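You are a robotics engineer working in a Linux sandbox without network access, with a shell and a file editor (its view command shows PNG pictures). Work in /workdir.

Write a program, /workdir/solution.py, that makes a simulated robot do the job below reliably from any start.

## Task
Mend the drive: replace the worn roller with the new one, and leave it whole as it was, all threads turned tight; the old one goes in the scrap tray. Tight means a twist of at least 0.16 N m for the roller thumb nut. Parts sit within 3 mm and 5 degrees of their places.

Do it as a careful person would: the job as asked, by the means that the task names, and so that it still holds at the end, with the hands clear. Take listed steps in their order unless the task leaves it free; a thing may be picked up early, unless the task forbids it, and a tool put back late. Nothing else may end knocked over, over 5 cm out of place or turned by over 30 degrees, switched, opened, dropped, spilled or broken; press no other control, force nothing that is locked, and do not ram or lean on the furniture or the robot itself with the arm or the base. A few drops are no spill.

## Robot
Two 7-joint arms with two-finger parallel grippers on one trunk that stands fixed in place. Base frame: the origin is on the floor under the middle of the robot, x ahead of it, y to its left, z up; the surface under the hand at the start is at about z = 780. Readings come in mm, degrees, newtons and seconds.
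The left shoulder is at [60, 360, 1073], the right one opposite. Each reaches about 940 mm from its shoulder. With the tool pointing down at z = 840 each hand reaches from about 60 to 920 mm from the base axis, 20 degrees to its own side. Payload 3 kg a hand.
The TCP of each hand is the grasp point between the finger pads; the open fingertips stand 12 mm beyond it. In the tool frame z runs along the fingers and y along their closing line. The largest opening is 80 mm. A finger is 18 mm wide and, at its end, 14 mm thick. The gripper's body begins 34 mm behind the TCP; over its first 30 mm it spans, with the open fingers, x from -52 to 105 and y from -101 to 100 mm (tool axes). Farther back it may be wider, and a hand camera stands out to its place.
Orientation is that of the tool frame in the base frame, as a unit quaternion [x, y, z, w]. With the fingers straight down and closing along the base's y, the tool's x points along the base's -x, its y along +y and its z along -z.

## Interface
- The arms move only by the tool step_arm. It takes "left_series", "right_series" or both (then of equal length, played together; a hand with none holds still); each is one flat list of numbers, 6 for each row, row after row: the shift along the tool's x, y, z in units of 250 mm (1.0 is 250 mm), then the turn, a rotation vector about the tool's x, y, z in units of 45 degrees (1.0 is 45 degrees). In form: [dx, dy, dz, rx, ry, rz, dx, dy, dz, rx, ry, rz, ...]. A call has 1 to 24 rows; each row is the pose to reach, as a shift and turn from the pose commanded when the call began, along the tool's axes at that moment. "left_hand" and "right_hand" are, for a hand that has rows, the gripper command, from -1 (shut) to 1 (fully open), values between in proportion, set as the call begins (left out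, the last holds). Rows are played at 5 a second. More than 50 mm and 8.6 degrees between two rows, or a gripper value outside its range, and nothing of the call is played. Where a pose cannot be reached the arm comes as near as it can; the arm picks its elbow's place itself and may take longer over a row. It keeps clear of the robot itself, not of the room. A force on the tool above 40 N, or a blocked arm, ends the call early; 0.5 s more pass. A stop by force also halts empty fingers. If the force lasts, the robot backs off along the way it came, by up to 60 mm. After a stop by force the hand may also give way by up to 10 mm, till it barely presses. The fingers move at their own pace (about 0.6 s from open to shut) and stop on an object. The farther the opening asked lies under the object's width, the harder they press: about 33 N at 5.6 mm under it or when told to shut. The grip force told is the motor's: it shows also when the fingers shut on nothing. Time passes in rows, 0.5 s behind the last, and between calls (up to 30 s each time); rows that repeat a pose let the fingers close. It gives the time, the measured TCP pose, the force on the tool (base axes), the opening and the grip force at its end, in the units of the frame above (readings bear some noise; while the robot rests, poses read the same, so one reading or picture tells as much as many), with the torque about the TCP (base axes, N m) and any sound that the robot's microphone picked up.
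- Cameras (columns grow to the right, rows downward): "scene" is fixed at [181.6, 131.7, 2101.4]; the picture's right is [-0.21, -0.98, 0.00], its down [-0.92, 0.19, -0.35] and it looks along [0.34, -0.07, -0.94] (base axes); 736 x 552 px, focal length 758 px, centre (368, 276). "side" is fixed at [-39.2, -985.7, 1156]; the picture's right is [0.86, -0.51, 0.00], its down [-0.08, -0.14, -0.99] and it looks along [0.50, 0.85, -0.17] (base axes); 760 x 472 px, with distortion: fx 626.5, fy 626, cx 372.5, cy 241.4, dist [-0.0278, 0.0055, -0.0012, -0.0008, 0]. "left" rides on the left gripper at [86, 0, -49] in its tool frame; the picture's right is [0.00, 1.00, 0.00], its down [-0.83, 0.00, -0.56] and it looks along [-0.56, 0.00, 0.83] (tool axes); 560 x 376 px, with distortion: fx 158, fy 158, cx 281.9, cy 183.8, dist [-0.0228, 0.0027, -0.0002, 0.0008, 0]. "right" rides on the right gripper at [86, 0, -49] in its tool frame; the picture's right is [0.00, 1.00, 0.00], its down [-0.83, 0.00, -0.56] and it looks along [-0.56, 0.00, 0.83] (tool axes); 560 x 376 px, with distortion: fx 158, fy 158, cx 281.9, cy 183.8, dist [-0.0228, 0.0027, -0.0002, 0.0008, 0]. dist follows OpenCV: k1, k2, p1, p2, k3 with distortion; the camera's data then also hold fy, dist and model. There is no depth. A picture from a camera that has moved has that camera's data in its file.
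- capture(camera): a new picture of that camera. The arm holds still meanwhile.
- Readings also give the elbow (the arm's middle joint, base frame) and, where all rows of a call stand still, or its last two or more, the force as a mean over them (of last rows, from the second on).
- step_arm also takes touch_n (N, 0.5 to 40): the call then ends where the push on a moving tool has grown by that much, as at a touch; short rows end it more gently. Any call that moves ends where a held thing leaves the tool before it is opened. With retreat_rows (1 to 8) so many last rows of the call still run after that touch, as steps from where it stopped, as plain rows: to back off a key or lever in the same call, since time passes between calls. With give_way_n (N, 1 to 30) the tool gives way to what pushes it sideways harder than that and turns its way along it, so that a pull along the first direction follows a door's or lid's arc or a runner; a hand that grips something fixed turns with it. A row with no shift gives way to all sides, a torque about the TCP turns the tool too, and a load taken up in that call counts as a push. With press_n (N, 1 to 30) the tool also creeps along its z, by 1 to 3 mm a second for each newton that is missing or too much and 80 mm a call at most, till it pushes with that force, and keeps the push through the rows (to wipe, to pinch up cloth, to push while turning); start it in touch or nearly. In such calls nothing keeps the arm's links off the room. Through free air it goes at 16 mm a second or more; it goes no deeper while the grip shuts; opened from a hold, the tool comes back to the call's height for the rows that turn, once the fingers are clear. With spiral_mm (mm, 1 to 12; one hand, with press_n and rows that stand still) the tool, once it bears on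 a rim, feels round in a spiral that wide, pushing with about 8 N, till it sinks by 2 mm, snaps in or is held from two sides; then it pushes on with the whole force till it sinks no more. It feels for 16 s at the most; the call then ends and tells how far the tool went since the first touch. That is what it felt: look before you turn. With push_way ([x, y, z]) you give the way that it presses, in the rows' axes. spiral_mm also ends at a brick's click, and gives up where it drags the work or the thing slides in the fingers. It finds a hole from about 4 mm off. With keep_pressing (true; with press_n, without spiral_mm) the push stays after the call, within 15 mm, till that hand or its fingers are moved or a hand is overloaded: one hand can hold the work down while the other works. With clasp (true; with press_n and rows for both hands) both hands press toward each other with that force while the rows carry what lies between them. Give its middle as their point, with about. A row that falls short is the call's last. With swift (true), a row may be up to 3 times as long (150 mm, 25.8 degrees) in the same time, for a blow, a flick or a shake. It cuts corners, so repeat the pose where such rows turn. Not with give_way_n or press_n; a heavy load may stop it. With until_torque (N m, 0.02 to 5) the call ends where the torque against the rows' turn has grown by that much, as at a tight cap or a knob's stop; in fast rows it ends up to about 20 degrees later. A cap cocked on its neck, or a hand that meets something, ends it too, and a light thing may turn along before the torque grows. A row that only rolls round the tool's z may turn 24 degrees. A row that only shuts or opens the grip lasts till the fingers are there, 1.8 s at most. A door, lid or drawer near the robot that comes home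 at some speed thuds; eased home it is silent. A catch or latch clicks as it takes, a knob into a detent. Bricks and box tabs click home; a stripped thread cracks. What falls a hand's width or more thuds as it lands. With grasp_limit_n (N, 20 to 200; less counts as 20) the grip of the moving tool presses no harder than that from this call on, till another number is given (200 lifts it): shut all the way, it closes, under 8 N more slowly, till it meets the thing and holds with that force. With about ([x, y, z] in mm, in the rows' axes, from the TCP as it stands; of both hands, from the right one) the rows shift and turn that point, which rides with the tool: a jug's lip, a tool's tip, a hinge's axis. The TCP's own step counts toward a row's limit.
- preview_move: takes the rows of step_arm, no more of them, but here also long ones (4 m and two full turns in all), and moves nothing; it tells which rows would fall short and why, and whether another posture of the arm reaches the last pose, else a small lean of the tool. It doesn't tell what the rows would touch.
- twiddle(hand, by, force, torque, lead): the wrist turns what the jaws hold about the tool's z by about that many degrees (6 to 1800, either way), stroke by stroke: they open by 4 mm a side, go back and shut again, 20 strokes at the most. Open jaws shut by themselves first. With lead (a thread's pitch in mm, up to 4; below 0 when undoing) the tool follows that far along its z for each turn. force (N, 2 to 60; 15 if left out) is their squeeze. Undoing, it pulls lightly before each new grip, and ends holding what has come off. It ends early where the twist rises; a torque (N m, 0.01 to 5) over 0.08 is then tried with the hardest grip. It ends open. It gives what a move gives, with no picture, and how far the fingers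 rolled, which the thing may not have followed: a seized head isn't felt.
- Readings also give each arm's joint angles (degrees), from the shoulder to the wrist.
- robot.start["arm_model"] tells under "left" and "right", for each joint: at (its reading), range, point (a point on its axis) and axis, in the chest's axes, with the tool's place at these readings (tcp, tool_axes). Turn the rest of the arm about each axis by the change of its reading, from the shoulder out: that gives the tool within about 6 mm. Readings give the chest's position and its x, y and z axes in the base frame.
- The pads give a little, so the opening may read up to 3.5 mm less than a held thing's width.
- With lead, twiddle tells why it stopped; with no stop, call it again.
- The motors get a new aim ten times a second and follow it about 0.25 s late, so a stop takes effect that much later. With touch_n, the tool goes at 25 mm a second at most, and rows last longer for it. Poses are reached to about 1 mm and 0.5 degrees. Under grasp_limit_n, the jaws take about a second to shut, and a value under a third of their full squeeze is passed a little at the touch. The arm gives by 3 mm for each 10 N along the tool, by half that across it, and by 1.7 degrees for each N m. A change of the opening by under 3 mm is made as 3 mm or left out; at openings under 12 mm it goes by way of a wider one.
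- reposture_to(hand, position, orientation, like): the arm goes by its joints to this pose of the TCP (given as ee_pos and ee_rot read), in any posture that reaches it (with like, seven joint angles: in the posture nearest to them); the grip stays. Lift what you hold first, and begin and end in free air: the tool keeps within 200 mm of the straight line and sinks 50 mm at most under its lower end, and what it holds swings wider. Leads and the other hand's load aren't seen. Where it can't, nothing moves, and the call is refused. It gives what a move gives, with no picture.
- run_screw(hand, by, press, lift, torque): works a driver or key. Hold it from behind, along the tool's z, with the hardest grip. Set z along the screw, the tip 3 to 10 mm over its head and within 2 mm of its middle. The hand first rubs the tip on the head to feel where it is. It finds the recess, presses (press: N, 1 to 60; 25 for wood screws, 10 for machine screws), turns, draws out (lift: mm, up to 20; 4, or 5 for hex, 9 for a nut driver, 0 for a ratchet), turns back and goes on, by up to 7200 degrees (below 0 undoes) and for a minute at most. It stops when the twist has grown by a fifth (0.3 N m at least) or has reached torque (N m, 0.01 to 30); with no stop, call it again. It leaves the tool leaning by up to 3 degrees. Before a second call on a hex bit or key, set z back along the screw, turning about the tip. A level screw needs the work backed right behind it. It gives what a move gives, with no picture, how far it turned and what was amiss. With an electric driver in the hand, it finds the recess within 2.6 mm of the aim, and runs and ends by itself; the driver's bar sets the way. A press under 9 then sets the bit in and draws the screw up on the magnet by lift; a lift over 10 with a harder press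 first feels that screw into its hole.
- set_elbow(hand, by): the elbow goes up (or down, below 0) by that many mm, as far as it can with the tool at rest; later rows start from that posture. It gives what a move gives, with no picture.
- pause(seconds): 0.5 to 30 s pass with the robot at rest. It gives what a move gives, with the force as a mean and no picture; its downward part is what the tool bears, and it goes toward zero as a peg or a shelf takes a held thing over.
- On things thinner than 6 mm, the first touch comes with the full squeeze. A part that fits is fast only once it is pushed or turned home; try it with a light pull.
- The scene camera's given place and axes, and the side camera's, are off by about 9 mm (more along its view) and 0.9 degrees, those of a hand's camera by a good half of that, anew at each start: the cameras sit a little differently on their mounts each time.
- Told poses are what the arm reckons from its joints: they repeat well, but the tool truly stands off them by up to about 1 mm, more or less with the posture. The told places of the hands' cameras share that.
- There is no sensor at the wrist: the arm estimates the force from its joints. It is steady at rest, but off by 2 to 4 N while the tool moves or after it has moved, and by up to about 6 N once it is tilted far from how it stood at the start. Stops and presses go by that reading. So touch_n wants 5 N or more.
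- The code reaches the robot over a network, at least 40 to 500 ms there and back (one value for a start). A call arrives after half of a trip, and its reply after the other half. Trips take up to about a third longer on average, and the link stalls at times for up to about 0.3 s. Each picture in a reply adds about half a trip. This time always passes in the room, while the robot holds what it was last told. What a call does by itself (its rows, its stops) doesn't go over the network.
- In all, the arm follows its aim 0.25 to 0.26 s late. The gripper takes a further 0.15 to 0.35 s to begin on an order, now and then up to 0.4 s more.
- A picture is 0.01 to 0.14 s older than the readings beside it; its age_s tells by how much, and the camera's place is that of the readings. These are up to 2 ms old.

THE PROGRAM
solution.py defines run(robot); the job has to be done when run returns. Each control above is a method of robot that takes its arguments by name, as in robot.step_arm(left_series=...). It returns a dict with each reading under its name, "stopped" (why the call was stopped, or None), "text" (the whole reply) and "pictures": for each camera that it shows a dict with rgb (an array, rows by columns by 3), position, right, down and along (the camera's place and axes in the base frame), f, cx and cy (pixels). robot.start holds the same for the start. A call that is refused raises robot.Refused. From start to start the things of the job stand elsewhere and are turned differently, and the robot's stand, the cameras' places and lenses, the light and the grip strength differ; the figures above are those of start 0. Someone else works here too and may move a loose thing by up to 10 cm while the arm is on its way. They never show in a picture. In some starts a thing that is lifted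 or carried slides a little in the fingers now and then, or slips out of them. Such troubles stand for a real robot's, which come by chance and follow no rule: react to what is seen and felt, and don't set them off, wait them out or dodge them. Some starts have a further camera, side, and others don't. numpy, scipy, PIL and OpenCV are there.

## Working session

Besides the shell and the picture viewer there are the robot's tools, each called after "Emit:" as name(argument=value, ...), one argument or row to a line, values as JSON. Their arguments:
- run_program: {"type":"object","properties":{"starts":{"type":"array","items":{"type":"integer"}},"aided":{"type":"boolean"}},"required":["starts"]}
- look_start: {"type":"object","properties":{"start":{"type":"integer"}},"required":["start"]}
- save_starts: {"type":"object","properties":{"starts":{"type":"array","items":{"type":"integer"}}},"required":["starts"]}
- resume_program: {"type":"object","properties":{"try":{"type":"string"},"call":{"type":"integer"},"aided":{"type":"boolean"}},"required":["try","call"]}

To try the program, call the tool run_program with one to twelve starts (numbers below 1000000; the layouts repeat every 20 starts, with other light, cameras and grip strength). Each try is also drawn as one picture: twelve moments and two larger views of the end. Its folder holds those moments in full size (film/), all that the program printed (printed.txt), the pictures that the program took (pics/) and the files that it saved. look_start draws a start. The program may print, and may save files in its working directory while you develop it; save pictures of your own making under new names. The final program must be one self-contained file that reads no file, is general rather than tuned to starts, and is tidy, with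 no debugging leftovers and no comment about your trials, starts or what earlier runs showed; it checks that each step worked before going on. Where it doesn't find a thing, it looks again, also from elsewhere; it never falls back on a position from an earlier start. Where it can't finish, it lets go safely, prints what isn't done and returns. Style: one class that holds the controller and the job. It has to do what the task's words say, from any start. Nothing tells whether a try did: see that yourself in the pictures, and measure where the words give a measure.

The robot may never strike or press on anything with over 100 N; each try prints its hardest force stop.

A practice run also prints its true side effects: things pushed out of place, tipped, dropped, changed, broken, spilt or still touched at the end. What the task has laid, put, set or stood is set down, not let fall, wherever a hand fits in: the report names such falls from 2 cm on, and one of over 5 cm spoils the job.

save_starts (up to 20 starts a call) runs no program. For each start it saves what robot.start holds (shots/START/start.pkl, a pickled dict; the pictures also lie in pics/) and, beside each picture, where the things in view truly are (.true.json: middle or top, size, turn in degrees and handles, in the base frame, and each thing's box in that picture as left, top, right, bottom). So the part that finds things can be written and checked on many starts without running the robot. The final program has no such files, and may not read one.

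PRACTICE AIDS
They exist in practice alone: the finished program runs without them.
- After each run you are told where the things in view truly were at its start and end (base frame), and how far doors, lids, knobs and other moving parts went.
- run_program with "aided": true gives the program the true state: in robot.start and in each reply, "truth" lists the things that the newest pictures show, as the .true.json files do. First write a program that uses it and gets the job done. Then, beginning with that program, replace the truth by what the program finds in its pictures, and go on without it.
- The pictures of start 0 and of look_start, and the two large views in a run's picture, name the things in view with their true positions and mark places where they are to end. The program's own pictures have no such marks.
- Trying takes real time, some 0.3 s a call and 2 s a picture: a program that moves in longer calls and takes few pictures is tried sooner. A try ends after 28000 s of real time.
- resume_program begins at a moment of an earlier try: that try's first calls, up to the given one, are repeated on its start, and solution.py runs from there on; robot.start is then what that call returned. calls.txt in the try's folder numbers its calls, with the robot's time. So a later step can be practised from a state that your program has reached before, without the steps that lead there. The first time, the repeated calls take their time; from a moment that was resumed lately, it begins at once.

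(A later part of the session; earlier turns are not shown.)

```bash
cd /workdir && wc -l core.py && sed -n 1,520p core.py
```

```text
1043 core.py
"""Replace the worn roller of a wire drive.

The stack on the drive's shaft (thumb nut, keeper, spacer, roller) is taken
down, the worn roller is laid in the scrap tray, and the stack is built up
again on the new roller. Every part is found and measured with the hand
cameras before it is picked, and looked at again after it was put somewhere.

Units are mm and degrees. Poses are 4 x 4 matrices in the base frame. The
drive's frame has its origin on the bench under the shaft, x pointing away from
the robot and y along the keeper. A part's frame lies in its middle.
"""
from functools import partial
from itertools import product
from operator import itemgetter
from types import SimpleNamespace as Record

import cv2
import numpy as np
from scipy.spatial.transform import Rotation

UP = np.array([0.0, 0.0, 1.0])
inv = np.linalg.inv
first, second = itemgetter(0), itemgetter(1)


def frame(position=(0, 0, 0), turn=(0, 0, 0)):
    """Pose from a position and a rotation vector."""
    pose = np.eye(4)
    pose[:3, :3] = Rotation.from_rotvec(turn, degrees=True).as_matrix()
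    pose[:3, 3] = position
    return pose


def spin(angle):
    return frame(turn=angle * UP)


def moved(pose, shift, turn=(0, 0, 0)):
    """The pose shifted, and turned about its own origin, in base axes."""
    result = frame(turn=turn) @ pose
    result[:3, 3] = pose[:3, 3] + shift
    return result


def at_height(pose, z):
    return moved(pose, (z - pose[2, 3]) * UP)


def apply(pose, points):
    return np.asarray(points) @ pose[:3, :3].T + pose[:3, 3]


def tilt(pose):
    """Rotation vector that takes the nearer vertical to the pose's z axis."""
    axis = pose[:3, 2] * (1 if pose[2, 2] >= 0 else -1)
    hinge = np.cross(UP, axis)
    return hinge * np.degrees(np.arccos(min(axis[2], 1.0))) / max(np.linalg.norm(hinge), 1e-9)


def levelled(pose):
    return moved(pose, 0, -tilt(pose))


def heading(pose):
    """Turn of the pose about the vertical, read from its y axis."""
    side = levelled(pose)[:3, 1]
    return np.degrees(np.arctan2(-side[0], side[1]))


def wrap(angle, around=0.0, period=360.0):
    return (angle - around + period / 2) % period - period / 2 + around


def apart(a, b):
    """Horizontal distance between two poses."""
    return np.linalg.norm(a[:2, 3] - b[:2, 3])


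def lean_of(pose):
    return np.linalg.norm(tilt(pose))


def ramp(values, zero, one):
    return np.clip((values - zero) / (one - zero), 0, 1)


def mesh(xs, ys):
    return np.stack(np.meshgrid(xs, ys, [0.0], indexing="ij"), axis=-1)[:, :, 0]


# An outline is an array of edge samples: point, tangent, and the normals of the two faces that meet there.

def circle(radius, z, face, rim=False, y=0.0):
    angles = np.linspace(0, 2 * np.pi, int(12 + 1.6 * radius), endpoint=False)
    out = np.c_[np.cos(angles), np.sin(angles), 0 * angles]
    cap = np.tile(face * UP, (len(angles), 1))
    return np.stack([radius * out + [0, y, z], np.cross(UP, out), cap, out if rim else cap], axis=1)


def disc(radius, bottom, top, marks):
    rings = [circle(r, z, face, r == radius) for z, face in ((top, 1), (bottom, -1)) for r in (radius, *marks)]
    return np.concatenate(rings)


def rectangle(half_x, half_y, z, face, step=4.0):
    half, axes = (half_x, half_y), np.eye(3)
    return np.array([[t * axes[i] + side * half[1 - i] * axes[1 - i] + z * UP, axes[i], face * UP, side * axes[1 - i]]
                     for i in (0, 1) for side in (-1, 1)
                     for t in np.linspace(2.5 - half[i], half[i] - 2.5, int(2 * half[i] / step))])


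def placed(outline, pose):
    result = outline @ pose[:3, :3].T
    result[:, 0] += pose[:3, 3]
    return result


def is_round(part):
    return part.size[0] == part.size[1]


def stencil(part, step, angle=0.0):
    """A square grid in a part's plane, with weights that sum to 1 on its coloured band and to -1 just outside."""
    half = np.array(part.size[:2]) / 2
    count = int((np.linalg.norm(half) + 8) / step)
    grid = mesh(*[step * np.arange(-count, count + 1)] * 2)
    local = apply(spin(-angle), grid)[..., :2]
    depth = half[0] - np.linalg.norm(local, axis=-1) if is_round(part) else (half - np.abs(local)).min(axis=-1)
    inside = (depth >= part.band[0]) & (depth <= part.band[1])
    outside = (depth < part.band[0] - 2) & (depth > part.band[0] - 7)
    return grid, inside / inside.sum() - outside / outside.sum()


BAR = np.concatenate([rectangle(15, 58, 4 * face, face) for face in (1, -1)])
HOLES = np.concatenate([circle(r, 4 * face, face, y=y) for face in (1, -1) for r, y in ((3.3, -49), (4.9, 0), (3.3, 49))])

# size: across the jaws, along the keeper, high. seat: height of the middle over the bench when fitted.
# rise: the TCP's height over the middle in a grip. gap: room between open jaw and part on the drive.
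# band: how far inside its contour the face shows its colour. proof: the least evidence that counts as a find.
NUT = Record(name="thumb nut", size=(32, 32, 17), seat=88.5, rise=6.5, gap=8, colour="dark", band=(1, 7), proof=0.48,
             outline=np.concatenate([disc(16, -2.5, 8.2, []), circle(3.8, 8.2, 1), circle(3.8, -8.5, -1), circle(9, -8.5, -1)]))
KEEPER = Record(name="keeper", size=(30, 116, 8), seat=76, rise=8.5, gap=7, colour="yellow", band=(1, 10), proof=0.5,
                outline=np.concatenate([BAR, HOLES]))
SPACER = Record(name="spacer", size=(24, 24, 8), seat=68, rise=8.7, gap=7, colour="pale", band=(1, 6), proof=0.46,
                outline=disc(12, -4, 4, [5.2]))
WORN = Record(name="worn roller", size=(40, 40, 14), seat=57, rise=8, gap=3, colour="rust", band=(1, 4.5), proof=0.26,
              outline=disc(19.7, -7, 7, [15, 10]))
NEW = Record(name="new roller", size=(40, 40, 14), seat=57, rise=8, gap=3, colour="blue", band=(5.5, 9.5), proof=0.28,
             outline=disc(19.7, -7, 7, [15, 10, 5.3]))
TRAY = Record(name="scrap tray", size=(100, 110, 26), colour="red", band=(1, 25), proof=0.6,
              outline=rectangle(50, 55, 13, 1, 6))
PARTS = (NUT, KEEPER, SPACER, WORN, NEW, TRAY)

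# The fixed body of the drive as boxes: x from, x to, y from, y to, top.
DRIVE = [(-51, 119, -85, 85, 6), (-34, 68, -62, 62, 46), (46, 64, -58, 36, 60), (39, 67, -14, 14, 70),
         (64, 116, 6, 52, 72), (-11, 25, 40, 58, 72), (-11, 25, -58, -40, 72), (16, 22, 25, 68, 60),
         (16, 22, -68, -25, 60), (-3, 3, 46, 52, 83), (-3, 3, -52, -46, 83), (-4, 4, -4, 4, 94)]
STUD_TOP = 94.0
TRAY_FLOOR = 4.0
THREAD_LENGTH = 7.5
PITCH = 1.25
TIGHT = 0.16
TIGHTEN_TO = 0.25
TRIES = 12
BENCH_GUESS = 780.0
TRAVEL = 122.0
LOW_TRAVEL = 62.0
BACK = 225.0
FINGERTIP = 12.0
REACH = 792.0
SIDE = {"right": -1, "left": 1}
DOWN = frame(turn=(0, 180, 0))


class GaveUp(Exception):
    """A step that could not be done."""


class RollerJob:
    """The arm controller, the vision and the job."""

    def __init__(self, robot):
        self.robot = robot
        self.state = robot.start
        self.aim = {hand: self.tool(hand) for hand in SIDE}
        self.mount = {hand: np.zeros(6) for hand in SIDE}
        self.hand = "right"
        self.drive = frame((0, 0, BENCH_GUESS))
        self.where = {}
        self.seats = {}
        self.held = None
        self.grasp = None
        self.width = 0.0
        self.misses = []

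    # Arm control

    @property
    def bench(self):
        return self.drive[2, 3]

    def reading(self, name):
        return self.state[f"{self.hand}_{name}"]

    def tool(self, hand=None):
        hand = hand or self.hand
        return frame(self.state[hand + "_ee_pos"], Rotation.from_quat(self.state[hand + "_ee_rot"]).as_rotvec(degrees=True))

    def play(self, poses, opening=None, **options):
        """Run one call through the given poses. Returns why it stopped early, or None."""
        steps = [inv(self.aim[self.hand]) @ pose for pose in poses]
        rows = [np.r_[s[:3, 3] / 250, Rotation.from_matrix(s[:3, :3]).as_rotvec(degrees=True) / 45] for s in steps]
        options[self.hand + "_series"] = np.concatenate(rows).tolist()
        if opening is not None:
            options[self.hand + "_hand"] = float(np.clip(opening / 40 - 1, -1, 1))
        self.state = self.robot.step_arm(**options)
        self.aim[self.hand] = self.tool() if self.state["stopped"] or "press_n" in options else poses[-1]
        return self.state["stopped"]

    def move(self, *goals, step=45.0, opening=None, **options):
        """Go straight from pose to pose, rolling the way that the wrist allows. Returns why it stopped early, or None."""
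        start, side, poses = self.aim[self.hand], SIDE[self.hand], []
        facing = wrap(heading(start), side * (self.reading("joint angles")[6] - 25))
        for goal in goals:
            roll = wrap(heading(goal) - facing)
            roll = roll if abs(roll) < 3 else wrap(heading(goal), -side * 70) - facing
            shift, lean = goal[:3, 3] - start[:3, 3], tilt(goal) - tilt(start)
            count = int(max(np.linalg.norm(shift) / step, (abs(roll) + np.linalg.norm(lean)) / 8.2) + 0.99)
            poses += [frame(start[:3, 3] + t * shift, tilt(start) + t * lean) @ spin(facing + t * roll) @ DOWN
                      for t in np.linspace(0, 1, count + 1)[1:]]
            start, facing = goal, facing + roll
        for i in range(0, len(poses), 24):
            if self.play(poses[i:i + 24], opening, **options):
                return self.state["stopped"]
        self.trust_reading(0.4)
        return None

    def trust_reading(self, share):
        """Draw the reckoned command toward the measured pose, so that small errors do not add up."""
        aim, tool = self.aim[self.hand], self.tool()
        turn = Rotation.from_matrix(tool[:3, :3] @ aim[:3, :3].T).as_rotvec(degrees=True)
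        self.aim[self.hand] = moved(aim, share * (tool[:3, 3] - aim[:3, 3]), share * turn)

    def settle(self, goal, within=0.4):
        """Work off what the joints' friction leaves of a move, in free air."""
        for _ in range(4):
            if np.abs(self.tool()[:3, 3] - goal[:3, 3]).max() < within:
                break
            self.trust_reading(0.6)
            if self.move(goal):
                break

    def jaws(self, opening):
        self.play([self.aim[self.hand]] * 2, opening)

    def rise(self, height=TRAVEL):
        aim = self.aim[self.hand]
        return self.move(at_height(aim, max(aim[2, 3], self.bench + height)))

    def travel(self, goal, opening=None):
        """Go up to the travelling height and across to over the goal."""
        return self.rise() or self.move(at_height(goal, max(goal[2, 3], self.bench + TRAVEL)), opening=opening)

    def shoulder(self, hand):
        return np.array([60.0, 360.0 * SIDE[hand], self.state["chest position"][2]])

    def stretch(self, tool, hand=None):
        """How far the arm has to reach out for a tool pose."""
        return np.linalg.norm(tool[:3, 3] - 207 * tool[:3, 2] - self.shoulder(hand or self.hand))

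    def stand_by(self):
        self.rise(270)
        self.move(frame((430, 450 * SIDE[self.hand], self.bench + 290)) @ DOWN, opening=80)

    def use(self, hand):
        if hand != self.hand:
            self.stand_by()
            self.hand = hand

    # Pictures

    def view_of(self, picture, hand=None):
        axes = np.array([picture["right"], picture["down"], picture["along"]], float).T
        told = frame(picture["position"], Rotation.from_matrix(axes).as_rotvec(degrees=True))
        rgb = picture["rgb"].astype(np.float32)
        view = Record(told=told, pose=told, rgb=cv2.GaussianBlur(rgb, (0, 0), 0.7), maps={},
                      focal=np.array([picture["f"], picture.get("fy", picture["f"])]),
                      centre=np.array([picture["cx"], picture["cy"]]), dist=picture.get("dist", np.zeros(5)),
                      open=np.ones(rgb.shape[:2], np.float32))
        view.open[:3] = view.open[-3:] = view.open[:, :3] = view.open[:, -3:] = 0
        if hand:
            view.pose = told @ frame(self.mount[hand][:3], self.mount[hand][3:])
            self.hide_gripper(view, hand)
        return view

    def hide_gripper(self, view, hand):
        inner = self.state[hand + "_grip_width"] / 2 - 1.5
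        solids = [[(x, y, z) for x in (-30, 33) for y in (-100, 100) for z in (-35, -60)]]
        for side in (-1, 1):
            tip, knee, root = ([(x, side * (inner + y), z) for x in (-half, half) for y in span]
                               for half, span, z in ((10, (0, 14), 12.5), (10, (0, 16), -9), (12, (12, 34), -36)))
            solids += [tip + knee, knee + root]
        for solid in solids:
            corners = self.project(view, apply(self.tool(hand), solid))
            cv2.fillConvexPoly(view.open, cv2.convexHull(np.round(corners).astype(np.int32)), 0)

    def snap(self, opening=None):
        self.play([self.aim[self.hand]], opening)
        return self.view_of(self.robot.capture(camera=self.hand)["pictures"][self.hand], self.hand)

    def look(self, place, turn=0.0, ahead=0.0, height=TRAVEL):
        """Picture from over a place. With ahead = 86 the camera, and not the TCP, stands over it."""
        goal = frame((*place[:2], self.bench + height)) @ spin(turn) @ frame((ahead, 0, 0)) @ DOWN
        if self.where:
            goal = moved(goal, -max(apply(inv(self.drive), goal[:3, 3])[0] - BACK + 55, 0) * self.drive[:3, 0])
        back = (self.shoulder(self.hand) - goal[:3, 3]) * [1, 1, 0]
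        goal = moved(goal, back / np.linalg.norm(back) * max(self.stretch(goal) - REACH, 0))
        self.travel(goal)
        return self.snap(None if self.held else 80)

    @staticmethod
    def project(view, points):
        local = (points - view.pose[:3, 3]) @ view.pose[:3, :3]
        depth = np.maximum(local[..., 2], 1.0)
        x, y = local[..., 0] / depth, local[..., 1] / depth
        k1, k2, p1, p2, k3 = view.dist
        r2 = np.minimum(x * x + y * y, 8.0)
        gain = 1 + r2 * (k1 + r2 * (k2 + r2 * k3))
        bent = [x * gain + 2 * p1 * x * y + p2 * (r2 + 2 * x * x), y * gain + p1 * (r2 + 2 * y * y) + 2 * p2 * x * y]
        return np.stack(bent, axis=-1) * view.focal + view.centre

    @staticmethod
    def sample(image, pixels):
        table = pixels.reshape(-1, pixels.shape[-2], 2).astype(np.float32)
        return cv2.remap(image, table, None, cv2.INTER_LINEAR).reshape(pixels.shape[:-1] + image.shape[2:])

    # Fitting outlines to edges

    def find_edges(self, view, outline, reach):
        """For the samples in sight: the nearest clear edge across the outline, its normal and its weight."""
        sight = view.pose[:3, 3] - outline[:, 0]
        facing = np.einsum("nkj,nj->nk", outline[:, 2:], sight).max(axis=1) / np.linalg.norm(sight, axis=1)
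        pixels = self.project(view, outline[:, 0])
        seen = (facing > 0.08) & (self.sample(view.open, pixels) > 0.99)
        if not seen.any():
            return seen, np.zeros((0, 2)), np.zeros((0, 2)), np.zeros(0)
        pixels = pixels[seen]
        along = self.project(view, outline[seen, 0] + 0.1 * outline[seen, 1]) - pixels
        along /= np.linalg.norm(along, axis=1, keepdims=True) + 1e-9
        normal = along[:, ::-1] * [1, -1]
        offsets = np.arange(-reach - 1, reach + 1.1, 0.5)
        line = pixels[:, None] + offsets[:, None] * normal[:, None]
        profile = sum(self.sample(view.rgb, line + k * along[:, None]) for k in (-1, 0, 1)) / 3
        slope = np.linalg.norm(profile[:, 2:] - profile[:, :-2], axis=2)
        before, here, after, offsets = slope[:, :-2], slope[:, 1:-1], slope[:, 2:], offsets[2:-2]
        contrast = here / (profile[:, 2:-2].mean(axis=2) + 40) * ((here >= before) & (here >= after))
        best = np.arange(len(pixels)), np.argmax(np.sqrt(contrast) * np.exp(-0.5 * (offsets / reach) ** 2), axis=1)
        between = (before - after)[best] / np.minimum((before - 2 * here + after)[best], -1e-6)
        offset = offsets[best[1]] + 0.25 * np.clip(between, -1, 1)
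        return seen, pixels + offset[:, None] * normal, normal, np.clip(contrast[best] / 0.12, 0, 1) ** 2

    def solve(self, views, model, spread, reaches):
        """Robust least squares on the model's parameters. Returns them and the share of the outline seen."""
        values, stiffness = np.zeros(len(spread)), 1 / np.square(spread)
        for reach in reaches:
            found = [self.find_edges(view, outline, reach) for view, outline in zip(views, model(values))]
            strength = np.concatenate([edges[3] for edges in found])
            if len(strength) < 12:
                return values, 0.0

            def misses(trial):
                return np.concatenate([((self.project(view, outline[seen, 0]) - pixels) * normal).sum(axis=1)
                                       for view, outline, (seen, pixels, normal, _) in zip(views, model(trial), found)])

            miss = misses(values)
            slopes = np.stack([(misses(values + 0.01 * unit) - miss) / 0.01 for unit in np.eye(len(values))], axis=1)
            change = np.zeros(len(values))
            for _ in range(4):
                weight = strength / (1 + ((miss + slopes @ change) / (0.4 * reach)) ** 2) ** 2
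                change = -np.linalg.solve(slopes.T @ (weight[:, None] * slopes) + np.diag(stiffness),
                                          slopes.T @ (weight * miss) + stiffness * values)
            values = values + change
        return values, float(np.mean(strength * np.exp(-0.5 * misses(values) ** 2)))

    def fit(self, views, part, pose, spread, reaches=(4, 3, 2, 2, 1.5, 1.5)):
        """Refine a part's pose. spread: how far it may be off across, in height, in tilt and in heading."""
        across, height, lean, turn = spread

        def model(values):
            return [placed(part.outline, moved(pose, values[:3], values[3:]))] * len(views)

        turn = 0.01 if is_round(part) else turn
        values, support = self.solve(views, model, [across, across, height, lean, lean, turn], reaches)
        return moved(pose, values[:3], values[3:]), support

    def calibrate(self, views, keeper, place_spread, height_spread):
        """Find how the camera truly sits on the hand, together with the pose of the fitted keeper."""
        start = self.mount[self.hand]
        clear_of_nut = (np.abs(BAR[:, 0, 1]) > 24) & ((BAR[:, 0, 2] > 0) | (BAR[:, 3, 1] == 0))
        outline = np.concatenate([BAR[clear_of_nut], placed(NUT.outline, frame((NUT.seat - KEEPER.seat) * UP))])

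        def model(values):
            for view in views:
                view.pose = view.told @ frame(start[:3] + values[:3], start[3:] + values[3:6])
            return [placed(outline, moved(keeper, values[6:9], values[9] * UP))] * len(views)

        spread = [5, 5, 10, 0.3, 0.3, 0.3, place_spread, place_spread, height_spread, 3]
        tries = [self.solve(views, model, spread, (*wide, 3, 2, 2, 1.5, 1.5)) for wide in ((4,), (8, 6, 4), (14, 12, 10, 8, 6, 4))]
        values, support = max(tries, key=second)
        model(values)
        self.mount[self.hand] = start + values[:6]
        return moved(keeper, values[6:9], values[9] * UP), support

    # Finding things

    def colour_map(self, view, name):
        """How well each pixel in sight has one of the named colours, from 0 to 1."""
        if not view.maps:
            r, g, b = np.moveaxis(np.log(view.rgb + 6), -1, 0)
            green = ramp(g - np.maximum(r, b), 0.06, 0.18)
            level = np.log(view.rgb.mean(axis=2) + 6)
            light = level - np.median(level[green > 0.9] if (green > 0.9).any() else level)
            grey = (1 - green) * ramp(np.abs(r - b), 0.36, 0.2)
            warm = ramp(r - g, 0.65, 0.5)
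            maps = {"bench": green,
                    "yellow": ramp(g - b, 0.35, 0.6) * ramp(r - g, -0.12, 0) * warm,
                    "blue": ramp(b - np.maximum(r, g), 0.12, 0.32),
                    "red": ramp(r - g, 0.45, 0.7),
                    "rust": ramp(r - b, 0.14, 0.32) * ramp(r - g, 0.02, 0.14) * ramp(g - b, 0.6, 0.4) * warm,
                    "pale": grey * ramp(light, 0.15, 0.6),
                    "dark": grey * ramp(light, 0.8, -0.3)}
            view.maps = {key: (image * view.open).astype(np.float32) for key, image in maps.items()}
        return view.maps[name]

    def scan(self, views, part, grid, levels):
        """Level poses on a grid at which the part's colour fills its shape, the best first.

        levels: heights of the part's middle, each with the cells where it can be at that height.
        """
        step = np.linalg.norm(grid[1, 0] - grid[0, 0])
        angles = [0] if is_round(part) else range(-90, 90, 6)
        kernels = [stencil(part, step, angle)[1].astype(np.float32) for angle in angles]
        best, found = np.zeros(grid.shape[:2]), np.zeros((*grid.shape[:2], 2))
        for z, allowed in levels:
            pixels = [self.project(view, grid + (z + part.size[2] / 2) * UP) for view in views]
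            colour = sum(self.sample(self.colour_map(view, part.colour), at) for view, at in zip(views, pixels))
            sight = sum(self.sample(view.open, at) for view, at in zip(views, pixels))
            colour /= np.maximum(0.7 * sight + 0.3 * len(views), 1)
            for angle, kernel in zip(angles, kernels):
                response = cv2.filter2D(colour, -1, kernel, borderType=cv2.BORDER_CONSTANT) * allowed
                found[response > best] = z, angle
                best = np.maximum(best, response)
        poses = []
        while len(poses) < 4 and best.max() > 0.1:
            index = np.unravel_index(np.argmax(best), best.shape)
            poses.append(frame(grid[index] + found[index][0] * UP, found[index][1] * UP))
            best[np.linalg.norm(grid - grid[index], axis=-1) < 0.6 * part.size[0]] = 0
        return poses

    def floor(self, points):
        """Height of the drive's body or the bench under points, leaving out the shaft."""
        x, y, _ = np.moveaxis(apply(inv(self.drive), points), -1, 0)
        tops = [top * ((x > x0) & (x < x1) & (y > y0) & (y < y1)) for x0, x1, y0, y1, top in DRIVE[:-1]]
        return self.bench + np.max(tops, axis=0)

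    def rest_height(self, part, pose):
        """The height at which the part's middle would be if it lay flat at this place."""
        if part is TRAY:
            return self.bench + part.size[2] / 2
        if self.is_on_shaft(pose):
            return self.bench + part.seat
        return self.floor(pose[:3, 3]) + part.size[2] / 2 + (TRAY_FLOOR if self.is_in_tray(pose) else 0)

    def search(self, views, part, place, span, step):
        """Likely poses of a part round a place, at the heights where it can rest there."""
        grid = mesh(place[0] + np.arange(-span[0], span[0], step), place[1] + np.arange(-span[1], span[1], step))
        if part is TRAY:
            return self.scan(views, part, grid, [(self.bench + part.size[2] / 2, True)])
        floor = self.floor(grid).astype(np.float32)
        highest = cv2.dilate(floor, np.ones((int(part.size[1] / step),) * 2, np.uint8)) + 26
        lowest = cv2.erode(floor, np.ones((3, 3), np.uint8)) + part.size[2] / 2 - 4
        in_zone = apply(inv(self.drive), grid)[..., 0] < BACK + 50
        levels = [(z, in_zone & (z > lowest) & (z < highest)) for z in self.bench + part.size[2] / 2 + np.arange(0, 100, 5)]
        return self.scan(views, part, grid, [level for level in levels if level[1].any()])

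    def shows_colour(self, views, part, pose):
        """How well the part's colour fills its face at this pose, and ends at its contour."""
        grid, weights = stencil(part, 2)
        sums = np.zeros((2, 2))
        for view in views:
            face = np.sign((view.pose[:3, 3] - pose[:3, 3]) @ pose[:3, 2])
            pixels = self.project(view, apply(pose, grid + face * part.size[2] / 2 * UP))
            seen = np.array([self.sample(image, pixels) for image in (self.colour_map(view, part.colour), view.open)])
            sums += [(seen * np.maximum(sign * weights, 0)).sum(axis=(1, 2)) for sign in (1, -1)]
        inside, outside = sums[:, 0] / np.maximum(sums[:, 1], 0.6)
        return inside * (1 - 0.4 * outside)

    def measure(self, views, part, guess, reaches=(5, 4, 3, 2, 2, 1.5, 1.5)):
        """Fit a part from a guess, lying flat if that explains the edges as well. Returns the pose and its evidence."""
        pose, support = self.fit(views, part, guess, (4, 4, 15, 5), reaches)
        if part is NUT:
            other = pose @ frame(5.7 * UP) @ DOWN
            pose = min(pose, other, key=lambda one: abs(one[2, 3] - self.rest_height(NUT, one)) if apart(one, self.drive) > 130 else -one[2, 2])
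            pose, support = self.fit(views, part, pose, (2, 2, 5, 5), (2, 1.5))
        if lean_of(pose) < 20:
            level, level_support = self.fit(views, part, levelled(pose), (3, 3, 0.01, 3), (3, 2, 2, 1.5, 1.5))
            rest = self.rest_height(part, level)
            if abs(level[2, 3] - rest) < 3:
                level, level_support = self.fit(views, part, at_height(level, rest), (3, 0.4, 0.01, 3), (2, 1.5, 1.5))
            if level_support > (0.85 if abs(level[2, 3] - rest) < 2 else 0.95) * support:
                pose, support = levelled(level), level_support
        pose = pose @ DOWN if pose[2, 2] < 0 and part is not NUT else pose
        is_sunk = pose[2, 3] < self.floor(pose[:3, 3] + mesh([-2, 2], [-2, 2])).min() + part.size[2] / 2 - 5
        return pose, 0.0 if is_sunk else support * np.sqrt(self.shows_colour(views, part, pose))

    def lies_flat(self, part, pose):
        return lean_of(pose) < 1 and abs(pose[2, 3] - self.rest_height(part, pose)) < 3

    def tumble(self, views, part, guesses):
        """The best find among guesses that are each tried leaning every way."""
```

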